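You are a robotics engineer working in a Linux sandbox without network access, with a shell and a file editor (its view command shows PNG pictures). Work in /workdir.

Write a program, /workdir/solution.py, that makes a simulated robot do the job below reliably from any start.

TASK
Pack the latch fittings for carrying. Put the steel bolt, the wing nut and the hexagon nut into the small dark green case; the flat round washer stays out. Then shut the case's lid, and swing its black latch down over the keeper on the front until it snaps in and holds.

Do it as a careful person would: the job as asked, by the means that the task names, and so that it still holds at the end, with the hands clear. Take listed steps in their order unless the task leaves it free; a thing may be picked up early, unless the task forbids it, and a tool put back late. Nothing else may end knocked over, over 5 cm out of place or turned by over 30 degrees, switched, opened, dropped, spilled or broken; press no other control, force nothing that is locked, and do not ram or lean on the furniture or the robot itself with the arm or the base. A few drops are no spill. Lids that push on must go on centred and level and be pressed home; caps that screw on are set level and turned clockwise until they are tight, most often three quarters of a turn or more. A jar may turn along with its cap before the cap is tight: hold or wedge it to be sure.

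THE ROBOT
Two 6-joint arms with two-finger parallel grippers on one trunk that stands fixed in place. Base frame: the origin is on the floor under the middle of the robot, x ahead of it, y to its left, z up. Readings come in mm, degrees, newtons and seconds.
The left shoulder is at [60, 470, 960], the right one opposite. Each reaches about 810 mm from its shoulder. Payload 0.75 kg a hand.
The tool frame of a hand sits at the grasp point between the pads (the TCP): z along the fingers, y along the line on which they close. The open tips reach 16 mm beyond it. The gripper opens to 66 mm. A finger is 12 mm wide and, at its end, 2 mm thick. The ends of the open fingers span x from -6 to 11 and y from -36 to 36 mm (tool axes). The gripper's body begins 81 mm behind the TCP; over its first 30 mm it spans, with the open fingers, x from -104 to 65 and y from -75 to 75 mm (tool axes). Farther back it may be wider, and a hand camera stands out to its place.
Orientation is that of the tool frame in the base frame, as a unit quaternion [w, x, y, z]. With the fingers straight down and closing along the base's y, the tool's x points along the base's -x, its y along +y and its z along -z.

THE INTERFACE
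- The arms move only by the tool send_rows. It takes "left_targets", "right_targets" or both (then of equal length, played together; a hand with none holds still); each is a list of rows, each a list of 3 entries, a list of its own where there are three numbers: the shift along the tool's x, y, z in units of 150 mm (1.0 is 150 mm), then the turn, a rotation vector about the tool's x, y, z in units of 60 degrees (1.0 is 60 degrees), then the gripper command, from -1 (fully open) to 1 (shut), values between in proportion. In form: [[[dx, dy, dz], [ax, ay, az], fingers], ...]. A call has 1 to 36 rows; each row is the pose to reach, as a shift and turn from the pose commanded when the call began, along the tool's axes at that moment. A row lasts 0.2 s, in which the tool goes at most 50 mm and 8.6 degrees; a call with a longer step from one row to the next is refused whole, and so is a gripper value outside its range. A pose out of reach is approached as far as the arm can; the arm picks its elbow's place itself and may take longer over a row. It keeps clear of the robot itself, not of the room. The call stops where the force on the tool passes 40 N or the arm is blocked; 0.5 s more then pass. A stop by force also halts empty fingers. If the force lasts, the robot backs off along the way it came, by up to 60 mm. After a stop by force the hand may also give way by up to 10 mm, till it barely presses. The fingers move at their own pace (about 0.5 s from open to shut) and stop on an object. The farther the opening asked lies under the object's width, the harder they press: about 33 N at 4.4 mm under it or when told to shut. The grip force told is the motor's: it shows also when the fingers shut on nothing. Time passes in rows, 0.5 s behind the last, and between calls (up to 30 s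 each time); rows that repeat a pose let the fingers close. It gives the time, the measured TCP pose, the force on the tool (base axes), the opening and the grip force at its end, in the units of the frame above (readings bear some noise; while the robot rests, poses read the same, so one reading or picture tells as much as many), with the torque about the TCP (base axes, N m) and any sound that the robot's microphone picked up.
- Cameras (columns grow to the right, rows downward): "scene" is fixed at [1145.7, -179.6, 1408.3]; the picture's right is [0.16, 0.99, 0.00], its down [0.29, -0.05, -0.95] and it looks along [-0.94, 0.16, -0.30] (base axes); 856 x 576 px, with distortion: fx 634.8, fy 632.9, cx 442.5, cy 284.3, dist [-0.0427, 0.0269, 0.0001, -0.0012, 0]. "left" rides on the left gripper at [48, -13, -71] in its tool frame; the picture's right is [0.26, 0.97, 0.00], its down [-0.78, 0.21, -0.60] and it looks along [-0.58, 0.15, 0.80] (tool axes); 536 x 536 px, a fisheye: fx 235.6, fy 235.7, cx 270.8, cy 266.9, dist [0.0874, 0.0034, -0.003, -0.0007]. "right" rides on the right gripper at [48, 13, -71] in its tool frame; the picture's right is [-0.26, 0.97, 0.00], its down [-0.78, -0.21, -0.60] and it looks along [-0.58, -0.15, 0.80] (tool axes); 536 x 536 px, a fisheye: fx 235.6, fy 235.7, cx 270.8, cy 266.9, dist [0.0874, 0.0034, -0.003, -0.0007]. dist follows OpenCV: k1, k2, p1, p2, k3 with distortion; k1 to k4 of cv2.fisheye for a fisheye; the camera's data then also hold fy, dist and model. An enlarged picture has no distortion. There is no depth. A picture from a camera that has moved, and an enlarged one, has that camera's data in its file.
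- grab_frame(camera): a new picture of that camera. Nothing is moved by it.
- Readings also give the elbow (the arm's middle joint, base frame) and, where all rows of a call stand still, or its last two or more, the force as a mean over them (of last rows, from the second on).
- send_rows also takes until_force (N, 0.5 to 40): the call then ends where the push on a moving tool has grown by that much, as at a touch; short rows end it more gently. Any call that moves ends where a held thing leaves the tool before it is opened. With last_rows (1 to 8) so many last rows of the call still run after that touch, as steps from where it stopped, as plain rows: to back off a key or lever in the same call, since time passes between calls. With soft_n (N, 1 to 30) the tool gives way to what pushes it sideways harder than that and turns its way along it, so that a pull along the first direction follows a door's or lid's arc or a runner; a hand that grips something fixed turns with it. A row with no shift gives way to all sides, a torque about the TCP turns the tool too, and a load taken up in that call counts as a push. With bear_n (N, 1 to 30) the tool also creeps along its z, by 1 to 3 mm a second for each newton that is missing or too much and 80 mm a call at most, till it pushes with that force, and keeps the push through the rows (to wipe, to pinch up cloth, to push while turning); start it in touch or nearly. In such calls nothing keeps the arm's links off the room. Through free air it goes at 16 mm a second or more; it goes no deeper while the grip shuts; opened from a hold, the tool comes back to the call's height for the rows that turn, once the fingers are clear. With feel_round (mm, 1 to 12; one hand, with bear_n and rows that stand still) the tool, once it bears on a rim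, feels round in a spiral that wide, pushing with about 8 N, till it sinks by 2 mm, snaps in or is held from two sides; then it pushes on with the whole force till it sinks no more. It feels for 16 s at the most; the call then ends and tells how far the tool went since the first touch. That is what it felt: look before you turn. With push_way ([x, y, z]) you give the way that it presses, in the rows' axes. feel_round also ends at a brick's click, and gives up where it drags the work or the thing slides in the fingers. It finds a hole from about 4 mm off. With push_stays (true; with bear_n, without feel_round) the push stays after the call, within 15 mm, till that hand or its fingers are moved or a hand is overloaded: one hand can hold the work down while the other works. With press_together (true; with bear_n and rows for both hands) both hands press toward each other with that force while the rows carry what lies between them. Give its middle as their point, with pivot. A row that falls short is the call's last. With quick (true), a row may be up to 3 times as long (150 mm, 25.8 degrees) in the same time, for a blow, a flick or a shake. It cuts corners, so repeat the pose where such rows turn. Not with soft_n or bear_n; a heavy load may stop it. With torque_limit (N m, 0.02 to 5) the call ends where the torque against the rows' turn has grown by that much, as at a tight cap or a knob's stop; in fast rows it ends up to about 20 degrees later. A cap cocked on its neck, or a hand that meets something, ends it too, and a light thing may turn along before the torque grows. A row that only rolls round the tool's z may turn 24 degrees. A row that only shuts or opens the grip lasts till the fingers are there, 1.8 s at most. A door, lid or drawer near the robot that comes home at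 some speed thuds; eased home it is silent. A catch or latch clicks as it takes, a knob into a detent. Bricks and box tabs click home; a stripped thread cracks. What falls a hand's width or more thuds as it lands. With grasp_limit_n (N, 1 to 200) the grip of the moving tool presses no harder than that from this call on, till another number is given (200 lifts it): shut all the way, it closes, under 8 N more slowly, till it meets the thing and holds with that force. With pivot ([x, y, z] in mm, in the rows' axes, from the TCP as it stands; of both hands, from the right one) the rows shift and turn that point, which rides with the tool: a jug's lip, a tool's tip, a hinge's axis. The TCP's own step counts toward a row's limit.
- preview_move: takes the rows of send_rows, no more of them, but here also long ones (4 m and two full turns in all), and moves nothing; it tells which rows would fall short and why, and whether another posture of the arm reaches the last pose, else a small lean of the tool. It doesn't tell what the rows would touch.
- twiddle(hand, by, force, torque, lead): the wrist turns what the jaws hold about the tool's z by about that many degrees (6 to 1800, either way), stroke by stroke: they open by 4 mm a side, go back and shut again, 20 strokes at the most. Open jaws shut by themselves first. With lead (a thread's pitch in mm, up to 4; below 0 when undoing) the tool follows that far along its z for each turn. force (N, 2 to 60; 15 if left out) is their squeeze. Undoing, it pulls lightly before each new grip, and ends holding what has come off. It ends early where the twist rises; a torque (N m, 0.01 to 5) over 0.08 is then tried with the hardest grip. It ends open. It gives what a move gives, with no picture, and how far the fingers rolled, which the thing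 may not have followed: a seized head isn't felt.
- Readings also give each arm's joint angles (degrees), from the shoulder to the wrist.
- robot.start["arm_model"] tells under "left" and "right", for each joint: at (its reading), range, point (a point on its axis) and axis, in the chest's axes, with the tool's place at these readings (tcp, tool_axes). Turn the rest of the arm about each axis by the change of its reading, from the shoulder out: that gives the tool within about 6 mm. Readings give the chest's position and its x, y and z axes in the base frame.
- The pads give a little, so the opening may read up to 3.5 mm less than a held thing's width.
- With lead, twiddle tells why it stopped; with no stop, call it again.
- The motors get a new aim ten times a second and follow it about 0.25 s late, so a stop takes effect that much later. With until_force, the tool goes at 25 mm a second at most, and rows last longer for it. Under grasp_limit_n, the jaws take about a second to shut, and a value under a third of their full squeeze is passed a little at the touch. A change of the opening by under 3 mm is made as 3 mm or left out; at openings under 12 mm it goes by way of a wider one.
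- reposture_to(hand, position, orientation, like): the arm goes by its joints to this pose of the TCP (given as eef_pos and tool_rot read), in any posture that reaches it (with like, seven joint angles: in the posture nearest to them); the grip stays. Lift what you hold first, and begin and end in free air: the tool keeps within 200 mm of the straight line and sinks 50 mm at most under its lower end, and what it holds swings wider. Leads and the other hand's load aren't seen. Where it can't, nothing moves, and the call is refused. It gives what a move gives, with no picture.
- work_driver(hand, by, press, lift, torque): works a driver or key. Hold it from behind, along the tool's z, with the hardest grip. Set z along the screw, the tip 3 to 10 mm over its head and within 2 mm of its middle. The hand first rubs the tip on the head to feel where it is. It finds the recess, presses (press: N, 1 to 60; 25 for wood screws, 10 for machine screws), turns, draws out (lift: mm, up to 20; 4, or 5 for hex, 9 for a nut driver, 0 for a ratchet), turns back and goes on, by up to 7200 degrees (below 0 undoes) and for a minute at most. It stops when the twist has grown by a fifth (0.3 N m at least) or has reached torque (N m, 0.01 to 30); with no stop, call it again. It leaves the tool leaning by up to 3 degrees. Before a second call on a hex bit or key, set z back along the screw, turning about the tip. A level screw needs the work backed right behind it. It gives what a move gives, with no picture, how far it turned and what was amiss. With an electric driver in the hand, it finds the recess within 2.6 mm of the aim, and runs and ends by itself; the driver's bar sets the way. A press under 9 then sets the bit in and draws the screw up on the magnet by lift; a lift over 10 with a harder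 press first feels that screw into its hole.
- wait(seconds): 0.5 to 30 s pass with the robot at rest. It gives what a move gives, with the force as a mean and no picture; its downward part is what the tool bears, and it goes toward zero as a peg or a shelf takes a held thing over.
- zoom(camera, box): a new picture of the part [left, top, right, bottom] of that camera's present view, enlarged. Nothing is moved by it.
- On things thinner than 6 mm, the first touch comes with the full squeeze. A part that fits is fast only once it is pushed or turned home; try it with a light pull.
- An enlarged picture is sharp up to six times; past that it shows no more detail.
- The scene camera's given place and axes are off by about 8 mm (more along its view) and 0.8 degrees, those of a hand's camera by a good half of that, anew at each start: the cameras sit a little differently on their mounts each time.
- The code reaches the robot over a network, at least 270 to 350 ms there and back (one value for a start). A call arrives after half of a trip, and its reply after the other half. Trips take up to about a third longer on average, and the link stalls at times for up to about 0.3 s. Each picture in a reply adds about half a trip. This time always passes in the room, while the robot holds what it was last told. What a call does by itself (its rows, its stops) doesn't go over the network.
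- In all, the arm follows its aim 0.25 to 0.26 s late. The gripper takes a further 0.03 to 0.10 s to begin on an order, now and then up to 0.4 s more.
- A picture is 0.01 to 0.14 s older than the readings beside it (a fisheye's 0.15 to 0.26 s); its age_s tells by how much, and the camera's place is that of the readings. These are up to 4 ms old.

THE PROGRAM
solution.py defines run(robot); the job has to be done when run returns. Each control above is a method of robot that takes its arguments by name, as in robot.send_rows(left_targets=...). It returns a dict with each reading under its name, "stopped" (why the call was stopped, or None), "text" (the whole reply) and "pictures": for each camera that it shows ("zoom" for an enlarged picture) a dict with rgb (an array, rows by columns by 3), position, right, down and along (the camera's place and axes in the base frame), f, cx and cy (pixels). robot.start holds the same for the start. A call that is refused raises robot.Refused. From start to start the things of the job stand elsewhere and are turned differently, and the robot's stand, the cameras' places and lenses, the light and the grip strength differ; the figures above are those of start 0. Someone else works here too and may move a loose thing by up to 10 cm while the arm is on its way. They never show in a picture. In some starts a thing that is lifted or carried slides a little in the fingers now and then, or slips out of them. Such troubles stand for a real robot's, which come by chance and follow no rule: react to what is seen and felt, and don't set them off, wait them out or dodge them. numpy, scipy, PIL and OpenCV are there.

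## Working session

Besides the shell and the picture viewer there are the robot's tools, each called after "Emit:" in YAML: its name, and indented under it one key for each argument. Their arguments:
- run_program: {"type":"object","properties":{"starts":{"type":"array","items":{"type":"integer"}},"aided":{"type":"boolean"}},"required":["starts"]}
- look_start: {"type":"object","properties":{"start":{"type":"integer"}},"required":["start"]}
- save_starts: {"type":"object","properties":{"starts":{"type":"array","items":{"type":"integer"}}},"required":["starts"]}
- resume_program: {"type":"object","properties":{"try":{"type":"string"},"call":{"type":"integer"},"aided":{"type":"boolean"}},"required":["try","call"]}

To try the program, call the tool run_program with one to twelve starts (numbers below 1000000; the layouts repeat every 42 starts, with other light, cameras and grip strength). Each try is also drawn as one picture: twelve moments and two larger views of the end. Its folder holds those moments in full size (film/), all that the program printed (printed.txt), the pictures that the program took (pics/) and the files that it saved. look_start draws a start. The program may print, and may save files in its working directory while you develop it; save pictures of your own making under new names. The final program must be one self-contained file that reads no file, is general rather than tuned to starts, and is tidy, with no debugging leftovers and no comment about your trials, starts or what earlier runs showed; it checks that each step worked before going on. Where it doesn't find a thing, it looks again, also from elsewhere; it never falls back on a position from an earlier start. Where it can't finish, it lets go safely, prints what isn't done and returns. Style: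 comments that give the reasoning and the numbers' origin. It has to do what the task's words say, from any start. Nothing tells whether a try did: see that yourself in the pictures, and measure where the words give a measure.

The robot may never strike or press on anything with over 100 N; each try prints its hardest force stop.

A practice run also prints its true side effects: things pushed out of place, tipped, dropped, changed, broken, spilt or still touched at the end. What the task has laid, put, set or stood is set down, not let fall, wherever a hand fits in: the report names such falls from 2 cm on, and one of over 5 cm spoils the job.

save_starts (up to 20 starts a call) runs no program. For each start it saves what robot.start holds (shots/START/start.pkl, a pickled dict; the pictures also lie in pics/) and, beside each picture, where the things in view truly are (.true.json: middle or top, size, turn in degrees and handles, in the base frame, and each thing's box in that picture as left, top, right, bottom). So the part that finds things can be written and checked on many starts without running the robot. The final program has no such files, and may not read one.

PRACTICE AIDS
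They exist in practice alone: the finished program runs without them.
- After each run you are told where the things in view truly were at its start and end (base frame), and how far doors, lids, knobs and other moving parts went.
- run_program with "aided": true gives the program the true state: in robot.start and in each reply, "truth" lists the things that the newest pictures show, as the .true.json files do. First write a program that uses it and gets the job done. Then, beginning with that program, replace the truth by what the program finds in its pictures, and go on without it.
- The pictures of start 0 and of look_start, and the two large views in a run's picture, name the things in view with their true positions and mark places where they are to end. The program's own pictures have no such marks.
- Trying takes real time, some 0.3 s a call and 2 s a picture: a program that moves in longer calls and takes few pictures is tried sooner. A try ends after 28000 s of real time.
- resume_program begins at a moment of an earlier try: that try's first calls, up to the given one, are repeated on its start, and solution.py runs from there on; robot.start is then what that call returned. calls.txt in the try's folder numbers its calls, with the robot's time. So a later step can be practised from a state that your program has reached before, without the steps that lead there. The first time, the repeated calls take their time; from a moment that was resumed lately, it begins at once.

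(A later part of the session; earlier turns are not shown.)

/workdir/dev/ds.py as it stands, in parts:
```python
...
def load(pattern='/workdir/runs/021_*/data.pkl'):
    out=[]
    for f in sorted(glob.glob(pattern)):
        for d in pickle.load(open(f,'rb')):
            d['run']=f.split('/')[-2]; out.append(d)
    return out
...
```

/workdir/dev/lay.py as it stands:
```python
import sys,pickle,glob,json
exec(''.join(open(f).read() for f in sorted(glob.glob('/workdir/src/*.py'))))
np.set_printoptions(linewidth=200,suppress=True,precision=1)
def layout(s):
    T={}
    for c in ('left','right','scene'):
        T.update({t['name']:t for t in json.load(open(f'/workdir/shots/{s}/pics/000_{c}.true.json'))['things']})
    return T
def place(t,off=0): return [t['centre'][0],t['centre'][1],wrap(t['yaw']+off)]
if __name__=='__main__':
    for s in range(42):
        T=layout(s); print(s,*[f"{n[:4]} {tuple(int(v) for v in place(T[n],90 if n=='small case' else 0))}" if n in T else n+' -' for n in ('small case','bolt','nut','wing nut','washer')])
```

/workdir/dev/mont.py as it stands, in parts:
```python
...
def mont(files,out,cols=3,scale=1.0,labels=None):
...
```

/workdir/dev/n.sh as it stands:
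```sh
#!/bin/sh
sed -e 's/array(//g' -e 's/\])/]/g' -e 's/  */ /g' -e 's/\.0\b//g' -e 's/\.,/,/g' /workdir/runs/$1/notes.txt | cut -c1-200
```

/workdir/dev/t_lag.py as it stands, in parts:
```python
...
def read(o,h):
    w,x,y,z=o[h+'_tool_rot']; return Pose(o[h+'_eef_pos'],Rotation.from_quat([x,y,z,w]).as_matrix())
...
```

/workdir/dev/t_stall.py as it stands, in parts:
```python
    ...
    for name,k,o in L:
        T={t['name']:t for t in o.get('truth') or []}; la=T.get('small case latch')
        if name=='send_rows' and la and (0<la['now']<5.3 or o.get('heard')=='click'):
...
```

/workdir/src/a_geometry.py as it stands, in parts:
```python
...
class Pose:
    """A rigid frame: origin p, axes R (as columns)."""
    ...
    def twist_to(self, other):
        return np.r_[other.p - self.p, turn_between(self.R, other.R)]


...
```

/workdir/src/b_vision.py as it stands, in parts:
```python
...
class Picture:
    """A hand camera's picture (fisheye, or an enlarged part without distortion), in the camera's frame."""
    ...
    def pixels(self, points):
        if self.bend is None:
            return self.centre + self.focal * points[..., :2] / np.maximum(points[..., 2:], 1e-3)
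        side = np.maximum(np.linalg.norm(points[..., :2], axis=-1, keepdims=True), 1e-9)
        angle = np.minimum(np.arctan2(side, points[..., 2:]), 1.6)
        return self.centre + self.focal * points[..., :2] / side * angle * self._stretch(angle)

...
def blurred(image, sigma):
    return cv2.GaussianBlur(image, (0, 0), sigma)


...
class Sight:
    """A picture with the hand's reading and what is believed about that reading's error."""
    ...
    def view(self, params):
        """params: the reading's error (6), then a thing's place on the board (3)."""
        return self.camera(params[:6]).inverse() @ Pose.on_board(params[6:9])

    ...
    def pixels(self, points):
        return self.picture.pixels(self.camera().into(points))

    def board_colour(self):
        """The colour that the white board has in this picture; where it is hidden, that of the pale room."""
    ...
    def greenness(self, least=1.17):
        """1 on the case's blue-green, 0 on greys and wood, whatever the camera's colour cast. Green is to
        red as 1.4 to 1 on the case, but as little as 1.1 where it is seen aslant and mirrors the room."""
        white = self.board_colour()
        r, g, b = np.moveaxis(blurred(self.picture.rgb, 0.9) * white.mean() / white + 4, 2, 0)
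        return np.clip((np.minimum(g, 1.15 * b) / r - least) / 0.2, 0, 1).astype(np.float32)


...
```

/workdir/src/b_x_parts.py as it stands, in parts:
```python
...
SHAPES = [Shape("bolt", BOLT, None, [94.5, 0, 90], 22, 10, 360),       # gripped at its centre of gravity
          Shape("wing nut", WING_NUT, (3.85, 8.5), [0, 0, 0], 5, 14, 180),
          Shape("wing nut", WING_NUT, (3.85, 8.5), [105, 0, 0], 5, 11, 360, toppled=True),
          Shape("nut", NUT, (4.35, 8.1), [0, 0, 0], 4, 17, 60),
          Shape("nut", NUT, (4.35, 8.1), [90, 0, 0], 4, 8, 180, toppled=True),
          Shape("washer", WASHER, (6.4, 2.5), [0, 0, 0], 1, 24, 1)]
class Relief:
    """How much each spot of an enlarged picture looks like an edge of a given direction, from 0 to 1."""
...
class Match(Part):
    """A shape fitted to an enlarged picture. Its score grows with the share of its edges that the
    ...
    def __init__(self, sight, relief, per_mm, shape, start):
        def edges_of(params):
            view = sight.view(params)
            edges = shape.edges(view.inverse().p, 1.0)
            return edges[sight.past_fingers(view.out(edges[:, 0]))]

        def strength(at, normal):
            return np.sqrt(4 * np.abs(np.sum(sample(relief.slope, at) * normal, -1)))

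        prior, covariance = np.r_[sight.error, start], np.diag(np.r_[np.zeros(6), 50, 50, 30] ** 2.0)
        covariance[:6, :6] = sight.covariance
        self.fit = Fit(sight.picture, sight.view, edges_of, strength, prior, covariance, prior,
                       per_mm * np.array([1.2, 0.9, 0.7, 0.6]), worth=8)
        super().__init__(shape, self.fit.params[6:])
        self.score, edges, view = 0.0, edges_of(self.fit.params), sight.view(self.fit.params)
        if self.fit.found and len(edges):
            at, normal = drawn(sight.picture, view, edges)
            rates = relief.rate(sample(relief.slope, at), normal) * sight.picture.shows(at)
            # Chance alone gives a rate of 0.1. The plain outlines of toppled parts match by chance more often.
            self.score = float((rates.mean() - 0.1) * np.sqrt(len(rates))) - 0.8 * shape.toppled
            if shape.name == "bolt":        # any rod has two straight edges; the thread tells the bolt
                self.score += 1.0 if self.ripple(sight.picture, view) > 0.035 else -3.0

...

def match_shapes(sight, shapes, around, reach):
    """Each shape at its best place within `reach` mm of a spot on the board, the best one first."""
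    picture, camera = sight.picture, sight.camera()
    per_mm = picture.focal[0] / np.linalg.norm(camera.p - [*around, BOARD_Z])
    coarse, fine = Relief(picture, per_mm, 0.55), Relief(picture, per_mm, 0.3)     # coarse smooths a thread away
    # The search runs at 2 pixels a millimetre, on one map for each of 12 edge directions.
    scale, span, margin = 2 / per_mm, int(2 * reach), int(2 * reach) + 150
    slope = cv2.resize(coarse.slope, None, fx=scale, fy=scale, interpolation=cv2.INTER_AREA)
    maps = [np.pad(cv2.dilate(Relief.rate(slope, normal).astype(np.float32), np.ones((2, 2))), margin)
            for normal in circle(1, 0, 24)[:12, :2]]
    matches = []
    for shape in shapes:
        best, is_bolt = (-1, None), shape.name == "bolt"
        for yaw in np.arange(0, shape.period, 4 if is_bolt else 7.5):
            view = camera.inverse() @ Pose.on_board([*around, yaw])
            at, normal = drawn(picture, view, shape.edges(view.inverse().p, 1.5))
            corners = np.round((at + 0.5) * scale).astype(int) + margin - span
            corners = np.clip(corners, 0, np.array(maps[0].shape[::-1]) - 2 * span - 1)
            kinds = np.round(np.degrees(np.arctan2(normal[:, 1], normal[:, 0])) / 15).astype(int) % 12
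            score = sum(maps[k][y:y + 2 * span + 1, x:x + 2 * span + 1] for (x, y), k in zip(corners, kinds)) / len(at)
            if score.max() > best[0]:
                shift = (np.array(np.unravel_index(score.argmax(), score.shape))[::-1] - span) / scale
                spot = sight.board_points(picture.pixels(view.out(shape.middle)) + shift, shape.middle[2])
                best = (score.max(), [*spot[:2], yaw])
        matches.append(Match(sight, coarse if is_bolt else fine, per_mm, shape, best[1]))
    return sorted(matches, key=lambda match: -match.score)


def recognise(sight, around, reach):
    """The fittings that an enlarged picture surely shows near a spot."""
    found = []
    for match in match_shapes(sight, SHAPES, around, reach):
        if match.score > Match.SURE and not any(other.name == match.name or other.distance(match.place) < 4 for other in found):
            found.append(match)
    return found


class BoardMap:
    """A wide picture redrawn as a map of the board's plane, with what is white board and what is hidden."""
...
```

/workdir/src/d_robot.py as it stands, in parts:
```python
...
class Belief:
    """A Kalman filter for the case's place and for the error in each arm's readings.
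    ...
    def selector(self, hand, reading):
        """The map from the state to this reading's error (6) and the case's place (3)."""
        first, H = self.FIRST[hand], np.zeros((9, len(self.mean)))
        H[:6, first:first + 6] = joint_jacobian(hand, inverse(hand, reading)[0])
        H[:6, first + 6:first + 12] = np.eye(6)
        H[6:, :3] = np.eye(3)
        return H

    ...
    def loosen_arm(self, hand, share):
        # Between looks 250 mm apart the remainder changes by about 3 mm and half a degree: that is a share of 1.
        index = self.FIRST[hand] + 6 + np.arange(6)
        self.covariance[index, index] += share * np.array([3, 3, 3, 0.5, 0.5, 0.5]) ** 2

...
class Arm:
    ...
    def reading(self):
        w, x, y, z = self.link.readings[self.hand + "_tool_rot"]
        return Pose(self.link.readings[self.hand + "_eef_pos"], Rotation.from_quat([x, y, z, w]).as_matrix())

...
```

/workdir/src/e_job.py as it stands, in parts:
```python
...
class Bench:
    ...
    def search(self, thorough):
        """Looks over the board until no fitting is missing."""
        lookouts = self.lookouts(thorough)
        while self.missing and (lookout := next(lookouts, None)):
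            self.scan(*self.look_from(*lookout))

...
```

View /tmp/m.png

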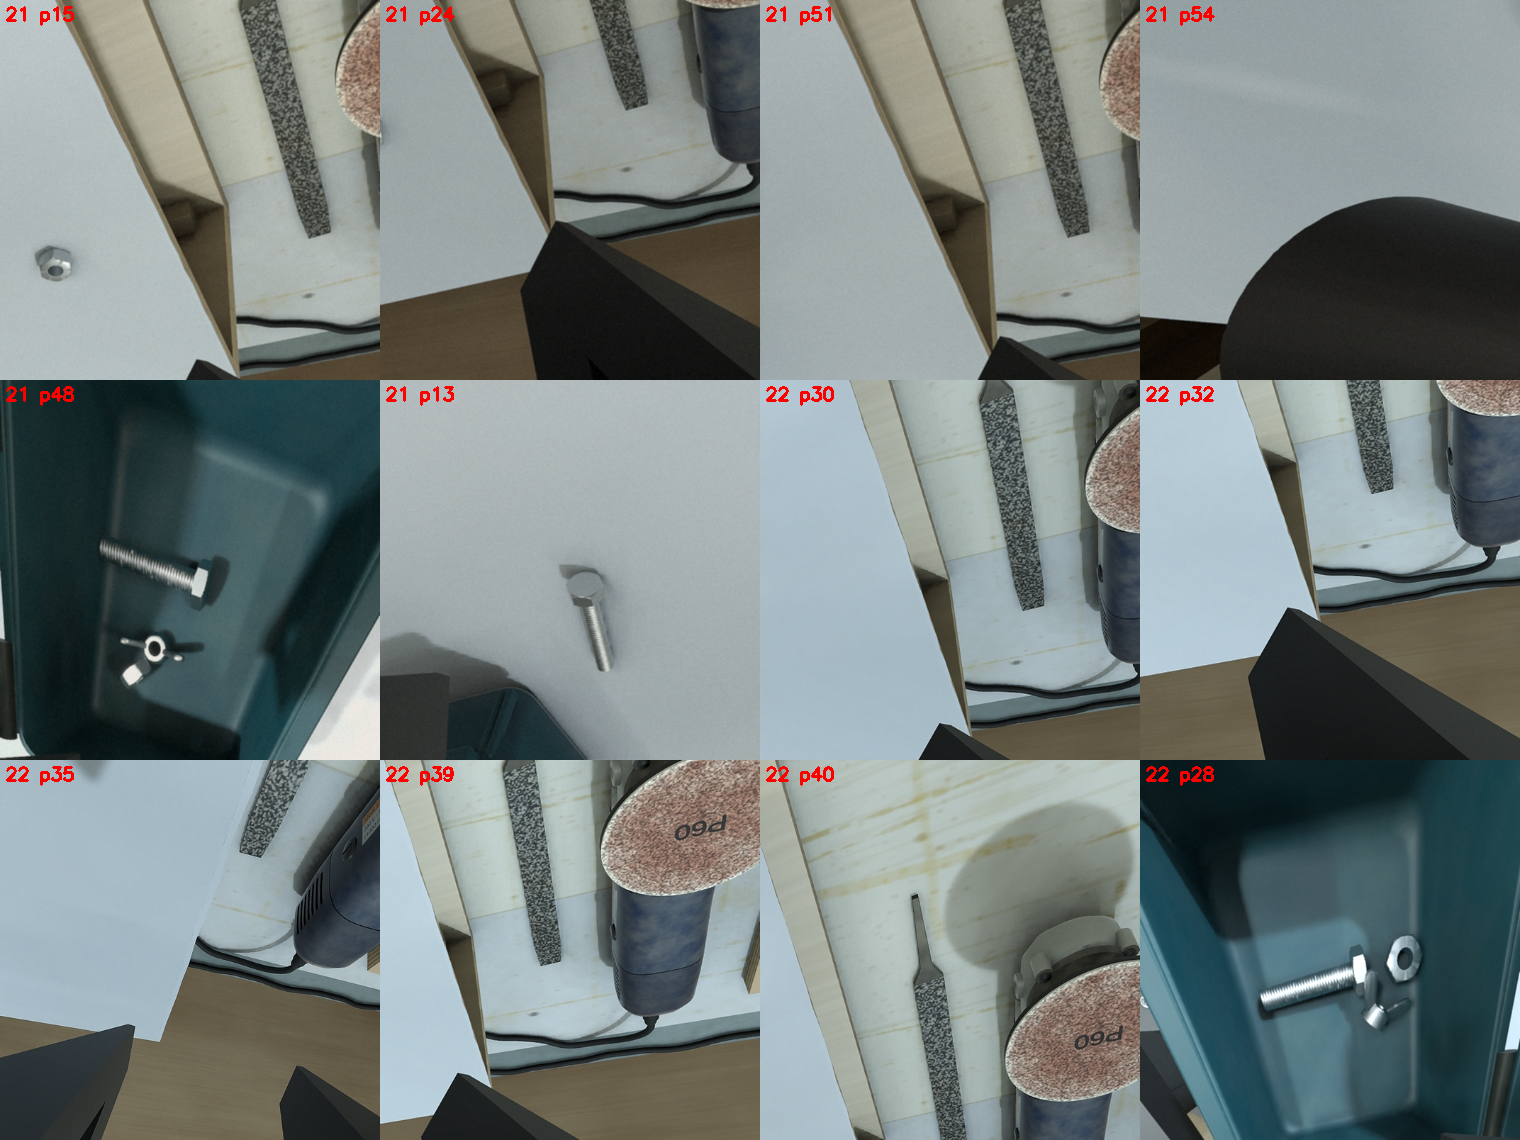

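```bash
cd /workdir && cat > dev/zooms.py <<'EOF'
exec(open('/workdir/dev/lay.py').read().split("if __name__")[0])
import re
sys.path.insert(0,'/workdir/dev'); from mont import mont
def pictures(d,kind='zoom'):
    L=pickle.load(open(f'/workdir/runs/{d}/log.pkl','rb')); S=pickle.load(open(f'/workdir/runs/{d}/snaps.pkl','rb'))
    fs=[f for f in sorted(glob.glob(f'/workdir/runs/{d}/pics/*.png')) if not f.split('/')[-1].startswith('000')]
    notes=open(f'/workdir/runs/{d}/notes.txt').read(); last=L[0][2]; n=0; known={t['name']:t for t in last.get('truth') or []}
    for i,(name,kw,o) in enumerate(L):
        if name=='send_rows': last=o
        if name in('zoom','grab_frame'):
            f=fs[n]; n+=1; known.update({t['name']:t for t in o.get('truth') or []})
            if name!=kind: continue
            h=kw['camera']; s=S[i-1] if kind=='zoom' else S[i]; B=Belief(); B.mean=np.array(s['mean']); B.covariance=np.array(s['cov'])
            w,x,y,z=last[h+'_tool_rot']; rd=Pose(last[h+'_eef_pos'],Rotation.from_quat([x,y,z,w]).as_matrix())
            B.loosen_arm(h,min(1.0,0.02+np.linalg.norm(Pose(*s['arms'][h]['last_look']).twist_to(rd)*[1,1,1,3,3,3])/250))
            H=B.selector(h,rd)[:6]; data=json.load(open(f[:-4]+'.json')); data['rgb']=cv2.imread(f)[...,::-1]
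            sight=Sight(Picture(data),rd,Pose(*s['arms'][h]['mount']),last[h+'_finger_gap'],H@B.mean,H@B.covariance@H.T)
            m=re.search(rf'\[{i} p{n}\] examine \w+ \[\s*(\S+)\s+(\S+?)\s*\]',notes)
            yield dict(run=d,call=i,pic=n,sight=sight,spot=m and np.array([float(m[1]),float(m[2])]),truth=dict(known),case=B.case,lid=s['lid'],hand=h)
EOF
cat > dev/t_fp.py <<'EOF'
exec(open('/workdir/dev/zooms.py').read())
import os
from multiprocessing import Pool
def work(d):
    out=[]; seen=set()
    for Z in pictures(d):
        if Z['spot'] is None: continue
        key=(tuple((Z['spot']/6).round()),tuple((Z['sight'].reading.p/15).round()))
        if key in seen: continue
        seen.add(key)
        for m in match_shapes(Z['sight'],SHAPES,Z['spot'],28):
            t=Z['truth'].get(m.name); true=bool(t) and np.linalg.norm(m.frame.out(m.shape.middle)[:2]-t['centre'][:2])<32 and not m.shape.toppled
            if m.score>2.4 or true: out.append((Z['pic'],SHAPES.index(m.shape),m.score,m.fit.params,true))
    pickle.dump(out,open(f'/workdir/runs/{d}/matches.pkl','wb'))
if __name__=='__main__':
    with Pool(2) as p: p.map(work,[d for d in sys.argv[1:] if not os.path.exists(f'/workdir/runs/{d}/matches.pkl')],1)
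EOF
time python dev/t_fp.py 031_start22 031_start21 031_start32 031_start1
```

```text
real	1m8.859s
user	2m6.305s
sys	0m4.706s
```

```bash
cd /workdir && cat > dev/t_fp2.py <<'EOF'
exec(open('/workdir/dev/zooms.py').read())
def features(sight,shape,params):
    P=sight.picture; view=sight.view(params); per_mm=P.focal[0]/np.linalg.norm(view.p)
    mask=np.ones(P.rgb.shape[:2],np.uint8)
    for s in shape.solids: cv2.fillConvexPoly(mask,cv2.convexHull(P.pixels(view.out(s.points)).astype(np.int32)),0)
    away=cv2.distanceTransform(mask,cv2.DIST_L2,5)/per_mm
    busy=np.linalg.norm(Relief(P,per_mm,0.4).slope,axis=2)
    green=cv2.dilate(sight.greenness(),np.ones((int(3*per_mm),)*2))>0.3
    ring=(away>2.5)&(away<16)&~green; ins=away==0
    lg=np.log(blurred(P.rgb,0.5*per_mm)+10); tone=lg.mean(2); tint=lg-tone[...,None]
    if ring.sum()<10 or ins.sum()<10: return np.zeros(6)
    ref=np.median(tint[ring],0)
    return np.array([(busy[ring]>0.6).mean(),(busy[ring]>1.5).mean(),(np.abs(tint[ring]-ref).max(1)>0.05).mean(),np.median(tone[ins])-np.median(tone[ring]),np.abs(np.median(tint[ins],0)-ref).max(),np.median(tone[ring])-np.log(sight.board_colour().mean()+10)])
if __name__=='__main__':
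  np.set_printoptions(precision=2)
  for d in sys.argv[1:]:
    M=pickle.load(open(f'/workdir/runs/{d}/matches.pkl','rb')); Zs={Z['pic']:Z for Z in pictures(d)}
    for pic,si,score,params,true in M:
        if true or score>2.9: print('T' if true else 'F',d[-2:],pic,SHAPES[si].name,'top'*SHAPES[si].toppled,round(score,1),features(Zs[pic]['sight'],SHAPES[si],params))
EOF
python dev/t_fp2.py 031_start22 031_start21 031_start32 031_start1 | sort -s -k1,1
```

```text
F 22 8 nut top 5.0 [ 0.11  0.06  0.22 -1.19  0.14 -0.08]
F 22 30 nut top 3.9 [ 0.13  0.1   0.25 -0.95  0.22 -0.09]
F 22 31 bolt  3.2 [ 0.05  0.02  0.7  -0.22  0.03 -0.92]
F 22 32 wing nut  3.3 [ 0.23  0.19  0.16 -0.48  0.11 -0.09]
F 22 33 bolt  3.5 [ 0.15  0.08  0.5   0.07  0.02 -0.47]
F 22 35 bolt  4.1 [ 0.13  0.06  0.47  0.09  0.02 -0.49]
F 22 39 bolt  3.8 [ 0.18  0.14  0.03 -0.69  0.02 -0.08]
F 22 40 bolt  3.5 [ 0.2   0.14  0.01 -0.6   0.02 -0.06]
F 22 48 nut top 3.9 [ 0.35  0.26  0.01 -0.56  0.02 -0.11]
F 22 48 bolt  3.8 [ 0.2   0.15  0.01 -0.6   0.02 -0.06]
F 22 57 bolt  3.6 [ 0.19  0.14  0.03 -0.69  0.02 -0.08]
F 22 64 bolt  3.4 [ 0.19  0.14  0.03 -0.69  0.02 -0.08]
F 22 107 nut top 3.3 [ 0.11  0.04  0.11 -1.51  0.32 -0.01]
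F 22 108 bolt  3.2 [ 0.26  0.21  0.04 -0.64  0.02 -0.09]
F 22 111 nut top 3.6 [ 0.35  0.22  0.28 -0.09  0.12 -0.42]
F 22 111 wing nut  3.3 [ 0.32  0.2   0.32  0.09  0.07 -0.56]
F 22 117 bolt  3.6 [ 0.21  0.15  0.01 -0.6   0.02 -0.06]
F 22 127 bolt  4.0 [ 0.5   0.26  0.41 -0.61  0.01 -0.45]
F 22 133 bolt  3.8 [ 0.19  0.14  0.03 -0.7   0.03 -0.08]
F 22 134 bolt  4.6 [ 0.5   0.26  0.43 -0.62  0.02 -0.47]
F 22 146 bolt  3.6 [ 0.18  0.14  0.03 -0.69  0.02 -0.07]
F 22 150 nut top 3.1 [ 0.4   0.22  0.34  0.01  0.12 -0.63]
F 22 150 wing nut  3.0 [ 0.41  0.23  0.45 -0.2   0.05 -0.8 ]
F 21 15 nut top 3.9 [ 0.3   0.13  0.83 -0.53  0.1  -0.48]
F 21 17 nut top 3.0 [ 0.35  0.28  0.29 -0.05  0.03 -0.41]
F 21 24 wing nut  3.3 [ 0.26  0.19  0.28 -0.38  0.18 -0.13]
F 21 31 nut top 3.3 [ 0.26  0.17  0.   -0.1   0.01 -0.08]
F 21 45 wing nut  3.4 [ 0.05  0.02  0.   -0.65  0.09 -0.13]
F 21 51 nut top 3.7 [ 0.32  0.14  0.83 -0.55  0.1  -0.46]
F 21 54 nut top 3.5 [ 0.09  0.03  0.26 -0.19  0.03 -1.38]
F 21 54 nut  3.4 [ 0.12  0.03  0.32 -0.07  0.01 -1.5 ]
F 32 8 wing nut  5.1 [ 0.28  0.13  0.89 -0.09  0.1  -0.69]
F 32 8 nut top 3.6 [ 0.34  0.14  0.89 -0.32  0.06 -1.03]
F 32 9 nut top 3.0 [ 0.07  0.06  0.15 -0.03  0.01 -0.49]
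F 32 10 wing nut  3.1 [ 0.13  0.02  0.34 -0.8   0.15 -0.57]
F 32 28 nut top 3.3 [ 0.11  0.03  0.26 -0.59  0.12 -0.49]
F t1 7 nut top 4.3 [ 0.21  0.06  0.6   0.61  0.05 -0.74]
F t1 8 nut top 3.2 [ 0.06  0.05  0.19 -0.03  0.01 -0.52]
T 22 3 wing nut  4.8 [ 0.05  0.02  0.   -0.27  0.01 -0.03]
T 22 4 wing nut  5.3 [ 0.05  0.02  0.   -0.27  0.01 -0.03]
T 22 4 washer  4.6 [ 0.05  0.02  0.   -0.05  0.02 -0.  ]
T 22 13 nut  4.6 [ 0.01  0.01  0.   -0.25  0.01 -0.02]
T 22 14 bolt  8.1 [ 0.07  0.03  0.   -0.24  0.02 -0.02]
T 22 18 bolt  5.3 [ 0.04  0.02  0.   -0.26  0.01 -0.06]
T 22 22 wing nut  3.3 [ 0.11  0.07  0.   -0.28  0.01 -0.06]
T 22 23 wing nut  5.0 [ 0.05  0.03  0.   -0.28  0.01 -0.04]
T 22 25 nut  4.9 [ 0.02  0.01  0.   -0.23  0.   -0.05]
T 22 100 washer  5.1 [ 0.    0.    0.   -0.34  0.02 -0.04]
T 21 3 wing nut  5.7 [ 0.06  0.01  0.   -0.32  0.01 -0.08]
T 21 4 bolt  2.7 [ 0.13  0.06  0.   -0.54  0.01 -0.07]
T 21 5 washer  4.6 [ 0.    0.    0.   -0.18  0.04 -0.03]
T 21 12 nut  4.6 [ 0.01  0.01  0.   -0.3   0.01 -0.02]
T 21 13 bolt  1.3 [ 0.05  0.02  0.   -0.2   0.   -0.08]
T 21 18 bolt  -0.0 [ 0.07  0.02  0.   -0.2   0.02 -0.07]
T 21 21 nut  4.7 [ 0.01  0.01  0.   -0.3   0.01 -0.02]
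T 21 22 bolt  2.4 [ 0.04  0.01  0.   -0.2   0.01 -0.08]
T 21 23 bolt  0.0 [ 0.07  0.02  0.   -0.2   0.02 -0.07]
T 21 29 wing nut  4.5 [ 0.06  0.01  0.   -0.31  0.01 -0.07]
T 21 30 bolt  5.0 [ 0.17  0.11  0.   -0.42  0.02 -0.07]
T 21 31 bolt  6.5 [ 0.18  0.11  0.   -0.33  0.03 -0.06]
T 21 35 wing nut  5.9 [ 0.06  0.03  0.   -0.32  0.01 -0.06]
T 21 42 nut  3.5 [ 0.04  0.01  0.   -0.31  0.01 -0.3 ]
T 21 45 nut  4.4 [ 0.03  0.01  0.   -0.3   0.   -0.03]
T 32 4 wing nut  5.2 [ 0.04  0.01  0.   -0.32  0.   -0.04]
T 32 6 washer  6.0 [ 0.    0.    0.    0.13  0.02 -0.03]
T 32 15 bolt  7.3 [ 0.09  0.03  0.   -0.28  0.01 -0.01]
T 32 17 wing nut  4.9 [ 0.03  0.    0.   -0.28  0.   -0.04]
T 32 29 bolt  5.7 [ 0.07  0.03  0.   -0.24  0.03 -0.03]
T 32 31 wing nut  5.5 [ 0.08  0.06  0.01 -0.31  0.01 -0.14]
T 32 37 nut  5.6 [ 0.02  0.01  0.   -0.33  0.01 -0.03]
T 32 38 nut  3.7 [ 0.02  0.    0.   -0.33  0.02 -0.07]
T t1 4 bolt  -1.2 [ 0.1   0.07  0.01 -0.23  0.   -0.05]
T t1 5 wing nut  6.3 [ 0.06  0.04  0.   -0.34  0.01 -0.06]
T t1 6 washer  7.2 [ 0.05  0.    0.    0.15  0.04 -0.13]
T t1 12 nut  5.1 [ 0.03  0.02  0.   -0.26  0.02 -0.03]
T t1 13 bolt  7.6 [ 0.1   0.04  0.   -0.25  0.01 -0.07]
T t1 15 bolt  6.1 [ 0.09  0.03  0.   -0.2   0.01 -0.07]
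T t1 19 wing nut  6.0 [ 0.07  0.04  0.   -0.34  0.01 -0.07]
T t1 23 nut  2.6 [ 0.05  0.03  0.   -0.25  0.   -0.21]
T t1 28 nut  4.6 [ 0.02  0.01  0.   -0.35  0.01 -0.03]
T t1 29 nut  4.6 [ 0.01  0.    0.   -0.39  0.02 -0.05]
T t1 38 nut  4.2 [ 0.1   0.07  0.01 -0.51  0.01 -0.12]
T t1 41 nut  3.4 [ 0.14  0.    0.   -0.23  0.03 -0.5 ]
```

```bash
cd /workdir && python - <<'EOF'
p='/workdir/src/b_x_parts.py'; s=open(p).read()
old=s[s.index("def match_shapes("):s.index("def match_shapes(")+len("def match_shapes(")]
s=s.replace("def match_shapes(",'''def oddness(sight, match):
    """How unlike bare steel on the plain board a match looks, in points of its score. Beside the board
    lie tools whose edges fit by chance, and the case's corners can look like a nut."""
    picture, view = sight.picture, sight.view(match.fit.params)
    per_mm = picture.focal[0] / np.linalg.norm(view.p)
    outside = np.ones(picture.rgb.shape[:2], np.uint8)
    for solid in match.shape.solids:
        cv2.fillConvexPoly(outside, cv2.convexHull(picture.pixels(view.out(solid.points)).astype(np.int32)), 0)
    away, green = cv2.distanceTransform(outside, cv2.DIST_L2, 5) / per_mm, sight.greenness()
    own, round_it = away == 0, (away > 2.5) & (away < 16) & (cv2.dilate(green, np.ones((int(3 * per_mm) + 1,) * 2)) < 0.3)
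    if own.sum() < 10 or round_it.sum() < 10 or green[own].mean() > 0.25:
        return np.inf
    colour = np.log(blurred(picture.rgb, 0.5 * per_mm) + 10)
    tone = colour.mean(2)
    tint = colour - tone[..., None]
    tint -= np.median(tint[round_it], 0)
    busy = np.linalg.norm(Relief(picture, per_mm, 0.4).slope[round_it], axis=1) > 0.6
    # Real fittings stay within these bounds: the share of other colours and of edges round them, and
    # how much more coloured and darker than the board they are.
    measures = [(np.abs(tint[round_it]).max(1) > 0.05).mean(), busy.mean(),
                np.abs(np.median(tint[own], 0)).max(), np.median(tone[round_it]) - np.median(tone[own])]
    return float(np.maximum(measures - np.array([0.01, 0.12, 0.04, 0.5]), 0) @ [5, 8, 20, 5])


def match_shapes(''',1)
s=s.replace('''def recognise(sight, around, reach):
    """The fittings that an enlarged picture surely shows near a spot."""
    found = []
    for match in match_shapes(sight, SHAPES, around, reach):
''','''def recognise(sight, around, reach, on_board=True):
    """The fittings that an enlarged picture surely shows near a spot."""
    matches, found = match_shapes(sight, SHAPES, around, reach), []
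    for match in matches:
        match.score -= oddness(sight, match) if on_board and match.score > Match.SURE else 0
    for match in sorted(matches, key=lambda match: -match.score):
''')
s=s.replace('''    return sorted(matches, key=lambda match: -match.score)


def recognise''','''    return matches


def recognise''').replace('''within `reach` mm of a spot on the board, the best one first."""''','''within `reach` mm of a spot on the board."""''')
s=s.replace("> 0.035 else -3.0","> 0.035 else -1.5")
open(p,'w').write(s)
EOF
cat > dev/t_fp3.py <<'EOF'
exec(open('/workdir/dev/zooms.py').read())
from multiprocessing import Pool
def work(d):
    out=[]; seen=set()
    for Z in pictures(d):
        if Z['spot'] is None: continue
        key=(tuple((Z['spot']/6).round()),tuple((Z['sight'].reading.p/15).round()))
        if key in seen: continue
        seen.add(key)
        for m in match_shapes(Z['sight'],SHAPES,Z['spot'],28):
            t=Z['truth'].get(m.name); true=bool(t) and np.linalg.norm(m.frame.out(m.shape.middle)[:2]-t['centre'][:2])<32 and m.shape.toppled==(t['tilt']>45 and m.name!='bolt')
            if m.score>2.4 or true:
                sc=m.score-oddness(Z['sight'],m)
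                if (true and sc<3.8) or (not true and sc>2.5): out.append(f"{'T' if true else 'F'} {d} p{Z['pic']} {m.name} {'top'*m.shape.toppled} {m.score:.1f} -> {sc:.1f}")
    return out
if __name__=='__main__':
    with Pool(2) as p: print('\n'.join(sorted(sum(p.map(work,sys.argv[1:],1),[]))))
EOF
python dev/t_fp3.py 031_start22 031_start21 031_start32 031_start1
```

```text
F 031_start1 p38 nut  4.2 -> 4.1
F 031_start1 p41 nut  3.4 -> 3.2
F 031_start21 p16 nut top 2.9 -> 2.8
F 031_start22 p18 nut top 2.8 -> 2.5
F 031_start22 p48 bolt  3.8 -> 2.6
T 031_start1 p23 nut  2.6 -> 2.6
T 031_start1 p4 bolt  0.3 -> 0.3
T 031_start1 p41 nut top 0.0 -> -0.0
T 031_start21 p13 bolt  2.8 -> 2.8
T 031_start21 p18 bolt  1.5 -> 1.5
T 031_start21 p23 bolt  1.5 -> 1.5
T 031_start21 p4 bolt  2.7 -> 2.5
T 031_start21 p42 nut  3.5 -> 3.5
T 031_start22 p22 wing nut  3.3 -> 3.3
T 031_start32 p38 nut  3.7 -> 3.7
```

```bash
cd /workdir && for r in 031_start32 031_start1; do echo == $r; dev/n.sh $r | grep -v '] case \(left\|right\) 0 \[(\(105\|0\), [0-9]\{3\}' | grep -v 'examine.*\[\]$\|TRUE\|touch\|mount\|  *down' | cut -c1-135; done
```

```text
== 031_start32
[2 p1] case right 100 [(105, 38, 130)] (3, [ -6.2, 7.3, -1.7, 2.9, 2.9, -1.3, -38.8, 132.5, -10.3])
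[4 p2] case right 100 [(105, 271, 306)] (5, [ -9.6, 6.5, 1.2, 3.7, 3.1, -1.2, -24.4, 159.9, -1.8])
[6 p3] case right 0 [(105, 34, 93)] (2, [ -0.6, 3.9, 1.1, 0.4, -0.3, 1.8, -15.6, 7.1, 2. ])
[6 p3] case right 25 [(105, 32, 90)] (0, [ 0.1, 0.6, -0.2, 0.1, -0.1, 0.3, -6.7, -4.9, 1. ])
[6 p3] case right 100 [(105, 32, 91)] (0, [ 0.1, 0.3, -0.3, 0. , -0.1, 0.1, -5.6, -6.3, 0.7])
[7 p4] examine right [ 334.5 -117.5] [('wing nut', False, 5.2, [ 331.3, -118.4, 22.5])]
[9 p6] examine right [ 534. -105.5] [('washer', False, 6, [531.5, -93.9, -0.7])]
[11 p8] examine right [ 570. -210.5] [('wing nut', False, 5.1, [ 595.3, -223. , 11.7])]
[21 p15] examine left [486. 314.5] [('bolt', False, 7.3, [464.2, 318.5, 173.6])]
[23 p17] examine left [ 334.5 -134. ] [('wing nut', False, 4.9, [ 332.9, -123.4, 22.6])]
[36 p28] examine left [358.5 208. ] [('nut', True, 3.3, [369.8, 209.7, 143.8])]
[36 p28] grasp bolt left 0 [-6. -1.4 -1.5] 63 12
[38 p29] examine left [464.2 318.5] [('bolt', False, 5.7, [460.3, 318.1, 171.5])]
[42 p29] gripped bolt 8.4
[43 p29] placing 0.1 [39. 6.9 4.8 99. ] [-2.9 18.6 2.7]
[51 p30] packed bolt
[52 p30] grasp wing nut left 2.8 [ -5.3 -44. -12.6] 31 12
[55 p31] examine left [ 332.9 -123.4] [('wing nut', False, 5.5, [ 339.9, -124.6, 22.7])]
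[62 p31] gripped wing nut 11.9
[63 p31] placing 0.2 [39.1 7. 7.3 15.7] [ -0.5 -21. -174.1]
[68 p32] packed wing nut
[69 p32] grasp nut left 14.8 [156.3 33.8 -0.4] 38 -6
[75 p33] wall 3.5 [ -45. -137.3 17.9] [ 1. 1.8 -0.4]
[79 p34] slid [ -42.6 -135.8 17.7]
[79 p34] grasp nut left 0.1 [-35.7 -3.4 -0.9] 65 12
[83 p37] examine left [543. 149.5] [('nut', False, 5.6, [530.5, 155.1, 41.2])]
[83 p37] grasp nut left 0.1 [100.4 10.6 -0.2] 40 12
[86 p38] examine left [530.5 155.1] [('nut', False, 3.7, [531.1, 155.3, 36.2])]
[89 p38] gripped nut 15.4
[90 p38] placing 1.2 [37.8 6.4 14.9 1.3] [ 27.3 -6.6 104.4]
[100 p39] packed nut
[104 p41] inside [('bolt', False, 6, [ 1.8, 18.3]), ('wing nut', True, 4, [ 2.9, -11.9])]
[127 p54] wall 3.2 [ 39.4 125.4 -16.3] [ 1.5 1.8 -1.2]
[131 p55] slid [ -7.8 -12.5 -1.4]
[131 p55] sweep left 0.4 35 14 [ 13.2 6.4 -35. 0.3]
[140 p57] REPLY None ['heard: thud']
[142 p58] latch left [(0.1, 39, 6), (0.2, 39, 11)]
[151 p61] case right 0 [(0, 93, 147)] (11, [ 4.4, 0.1, -1.3, -0.4, 0.1, -0.2, -1.4, -0. , 0.2])
[155 p61] squeeze 0 ([-77, -2, 43.], [ 2, 14, -4.]) ([62, -4, 86.], [-10, 3, -2.]) [425, 131, 958] -90 t0 lid -0 latch 5.6
[156 p61] squeeze 5 ([-73, -6, 39.], [-1, 27, -3.]) ([61, -5, 86.], [-10, 6, 1.]) [426, 130, 958] -90 t0 lid -0 latch 5.1
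[157 p61] squeeze 10 ([-72, -9, 39.], [-6, 24, -6.]) ([61, -6, 86.], [12, 0, 6.]) [426, 128, 958] -90 t0 lid -0 latch 4.6
[158 p61] squeeze 15 ([-71, -11, 39.], [-10, 17, -5.]) ([61, -7, 86.], [11, 4, 6.]) [426, 127, 958] -89 t0 lid -0 latch 3.9
[159 p61] REPLY None ['heard: click']
[159 p61] squeeze 21 ([-69, -15, 38.], [-14, 26, -1.]) ([60, -8, 86.], [8, 6, 7.]) [426, 124, 958] -88 t0 lid -0 latch -0
[160 p61] released ([-69, -16, 38.], [-0, 1, -4.]) ([60, -7, 85.], [-5, 1, 2.]) [425, 124, 958] -87 t0 lid 0 latch -0
== 031_start1
[2 p1] case right 100 [(105, 260, 293)] (0, [-0.5, -2.9, 1.2, -1. , -0.1, 0.3, 29. , 56.8, -8.2])
[7 p5] examine right [ 517.5 -146. ] [('wing nut', False, 6.3, [ 514.5, -147.7, 2.1])]
[8 p6] examine right [ 501. -104.] [('washer', False, 7.2, [ 498.1, -108.2, -1.1])]
[9 p7] examine right [ 564. -218.] [('nut', True, 4.3, [ 571.9, -228.7, 12.7])]
[17 p12] examine left [463.5 229. ] [('nut', False, 5.1, [461.1, 230.3, 2.2])]
[18 p13] examine left [417. 269.5] [('bolt', False, 7.6, [404.5, 256.5, 234.6])]
[20 p14] grasp bolt left 1 [-125.4 -0. -0. ] 63 25
[22 p15] examine left [404.5 256.5] [('bolt', False, 6.1, [403.4, 254.5, 231.7])]
[25 p15] gripped bolt 8.4
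[26 p15] placing 0.9 [31.7 6.4 12.6 99. ] [ 10.6 18.1 -179.5]
[30 p16] packed bolt
[31 p16] grasp wing nut right 11.8 [ 9.4 -8.3 5.8] 51 7
[37 p17] wall 3.1 [-45. -70.6 18. ] [-0.3 -0. -1.3]
[41 p18] slid [-41.1 -67.8 17.8]
[41 p18] grasp wing nut right 2.8 [ 6.5 -4.2 9.4] 43 7
[44 p19] examine right [ 514.5 -147.7] [('wing nut', False, 6.1, [ 514. , -152.4, 6.3])]
[50 p19] gripped wing nut 11.5
[51 p19] placing 1 [31.1 6.2 12.6 7.6] [ 11.5 -12.7 -178.7]
[59 p20] packed wing nut
[60 p20] grasp nut left 2.9 [-58. 0. 0.] 57 34
[72 p28] examine left [426. 152.5] [('nut', False, 4.6, [420.5, 155.5, 3.7])]
[72 p28] grasp nut left 2.9 [-116.2 0.2 0. ] 55 16
[74 p29] examine left [420.5 155.5] [('nut', False, 4.6, [421.5, 154.5, 2.4])]
[76 p29] gripped nut 15.4
[77 p29] placing 5 [12.6 5.5 19.2 -5.4] [ -3.9 -0.7 -64.8]
[79 p30] case left 0 [(105, 22, 22)] (1, [-2.4, -0.8, 1.9, -0.3, -0.2, 0.4, -0. , 0.4, -0. ])
[79 p30] case left 25 [(105, 21, 21)] (1, [ 0.1, 0. , 1.7, -0.5, 0.5, 0. , 4.9, 0.6, -1.5])
[83 p31] placing 5 [13.3 5.6 19.7 -5.3] [ -2.9 -0.8 -64.4]
[85 p32] case left 0 [(105, 15, 26)] (0, [ 2.1, 0.4, -0.3, -0.3, 0.3, -0.1, -0.1, -0.3, -0.2])
[85 p32] case left 25 [(105, 13, 26)] (0, [ 0.2, 0.1, 0.5, -0.1, 0.1, 0. , 1.2, -2.6, -3.2])
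[86 p32] REPLY stopped in row 15 (left hand): the held thing left the tool; the commanded pose is now the measured one ['heard: thud']
[88 p33] DROPPED nut [-10.9 15.8 70.9]
[95 p36] inside [('bolt', False, 4.8, [12.9, 15.2]), ('wing nut', False, 4, [ 17.2, -13.8])]
[99 p38] examine left [460.5 77.5] [('nut', False, 4.2, [454.2, 82.4, 42.6])]
[99 p38] grasp nut left 6.4 [98.1 16.5 -0.1] 40 2
[106 p39] wall 3.5 [-45. -16.5 -18. ] [ 4.3 -1.4 -4.6]
[110 p40] slid [-83.8 -86.2 0.3]
[110 p40] grasp nut left 1.8 [100.3 17.1 0. ] 38 12
[113 p41] examine left [454.2 82.4] [('nut', False, 3.5, [450, 77, 39.])]
[117 p41] gripped nut 15
[118 p41] placing 3 [27.2 5.9 16. -7.2] [ 15.7 3.4 115. ]
[125 p42] packed nut
[131 p44] inside [('nut', False, 6.3, [20.8, 5.8]), ('wing nut', False, 6.1, [ 15.4, -13.3]), ('bolt', False, 3.8, [10.6, 25. ])]
[137 p45] wall 3.1 [76. 78.1 -0.3] [-0.6 2.4 -3. ]
[141 p46] slid [-12.7 -7.4 -3. ]
[141 p46] sweep left 0.6 38 14 [ 15.1 7.6 -17.2 32.2]
[151 p49] latch right [(0.1, 41, 6), (0, 52, 12)]
[154 p50] case right 0 [(0, 99, 129)] (1, [ 0.7, -0.1, 0.9, -0.2, -0.5, -0.3, -0.5, -0. , -0.1])
[165 p52] squeeze 0 ([-79, 4, 48.], [ 5, -16, -4.]) ([64, 2, 84.], [-21, -15, 1.]) [455, 56, 958] -103 t0 lid -0 latch 5.7
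[166 p52] squeeze 5 ([-76, 9, 51.], [ 3, -10, -4.]) ([56, 7, 82.], [-11, -8, 2.]) [458, 56, 958] -103 t0 lid -0 latch 5.4
[167 p52] squeeze 10 ([-75, 10, 50.], [ 0, -15, -3.]) ([56, 8, 80.], [-13, -15, 2.]) [458, 56, 958] -103 t0 lid -0 latch 5.1
[168 p52] squeeze 15 ([-74, 12, 50.], [ -4, -14, -2.]) ([56, 10, 80.], [ -8, -17, 5.]) [459, 57, 958] -103 t0 lid -0 latch 4.5
[169 p52] squeeze 21 ([-74, 15, 48.], [ -9, -10, -4.]) ([56, 11, 79.], [ -8, -19, 5.]) [459, 58, 958] -102 t0 lid -0 latch 3.9
[170 p52] REPLY None ['heard: click']
[170 p52] squeeze 26 ([-68, 24, 47.], [-7, -7, -2.]) ([43, 18, 77.], [ 7, -9, 6.]) [448, 62, 959] -98 t1 lid -0 latch -0
[171 p52] released ([-68, 25, 47.], [ 2, -7, -4.]) ([43, 20, 75.], [-11, -8, 2.]) [448, 63, 959] -98 t1 lid -0 latch -0
```

```bash
cd /workdir && cat > dev/t_edge.py <<'EOF'
exec(open('/workdir/dev/zooms.py').read())
for s in range(42):
    T=layout(s); g=np.array(T['glue spreader']['centre'][:2])-[575,655] if 'glue spreader' in T else None
    if g is not None: print(s,g,*[f"{n[:3]} {(T[n]['centre'][:2]-g).astype(int).tolist()}" for n in ('small case','bolt','nut','wing nut','washer') if n in T])
ims=[]
for d in ('031_start22','031_start21','031_start1'):
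    for Z in [Z for Z in pictures(d,'grab_frame') if Z['sight'].reading.p[2]>1190 and Z['call']<22][1:][:2]:
        B=BoardMap(Z['sight'],Z['case'],105); im=np.dstack([np.clip(np.exp(B.tone)*200,0,255)]*3).astype(np.uint8); im[B.white,1]=255
        for x in range(200,800,100): cv2.line(im,(0,int((x-150)/1.5)),(20,int((x-150)/1.5)),(0,0,255),2); cv2.putText(im,str(x),(22,int((x-150)/1.5)+5),0,0.5,(0,0,255),1)
        for y in range(-400,400,100): cv2.putText(im,f'|{y}',(int((y+500)/1.5)-2,15),0,0.45,(0,0,255),1)
        ims.append(im)
mont(ims,'/tmp/m.png',cols=2)
EOF
python dev/t_edge.py | sed -e 's/  */ /g' | awk 'NR%2==0'
```

```text
1 [0. 0.] sma [475, 56] bol [405, 249] nut [464, 229] win [516, -149]
3 [ 0. -100.] sma [472, 57] bol [421, 270] nut [603, 252] win [524, -156] was [500, -110]
5 [ 0. -50.] sma [435, 50] bol [312, 303] nut [566, 236] win [348, -99] was [500, -110]
7 [ 50. -50.] sma [351, 61] bol [413, 217] nut [362, 293] win [460, -164]
9 [ 0. 50.] sma [342, 49] bol [326, 217] nut [388, 169] win [381, -159]
11 [0. 0.] sma [450, 68] bol [433, 245] nut [423, 327] win [531, -142]
13 [ -50. -250.] sma [525, 38] bol [306, 322] nut [402, 310] win [292, -29] was [500, -110]
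15 [ 0. -100.] sma [468, 94] bol [466, 330] nut [414, 250] win [382, -140] was [500, -110]
17 [0. 0.] sma [406, 60] bol [365, 275] nut [495, 201] win [465, -86]
19 [ 0. -100.] sma [445, 24] bol [315, 302] nut [617, 257] win [300, -70] was [500, -110]
21 [ 50. -150.] sma [477, 62] bol [416, 203] nut [532, 305] win [299, -74]
23 [ 0. -50.] sma [410, 99] bol [306, 294] nut [501, 217] win [501, -62] was [500, -110]
25 [ 0. -100.] sma [379, 96] bol [292, 235] nut [366, 263] win [351, -23] was [500, -110]
27 [0. 0.] sma [435, 50] bol [423, 301] nut [537, 186] win [431, -71]
29 [0. 0.] sma [435, 50] bol [304, 185] nut [416, 267] win [431, -79]
31 [ 0. -50.] sma [375, 74] bol [303, 250] nut [488, 166] win [360, -127]
33 [0. 0.] sma [486, 29] bol [407, 265] nut [580, 217] win [358, 23]
35 [0. 0.] sma [435, 50] bol [388, 264] nut [630, 212] win [529, -116]
37 [ 0. -100.] sma [432, 65] bol [433, 281] nut [600, 222] win [406, -179] was [500, -110]
39 [ 0. -100.] sma [397, 32] bol [324, 205] nut [559, 322] win [329, -165] was [500, -110]
41 [0. 0.] sma [396, -57] bol [312, 235] nut [334, 191] win [292, -98]
```

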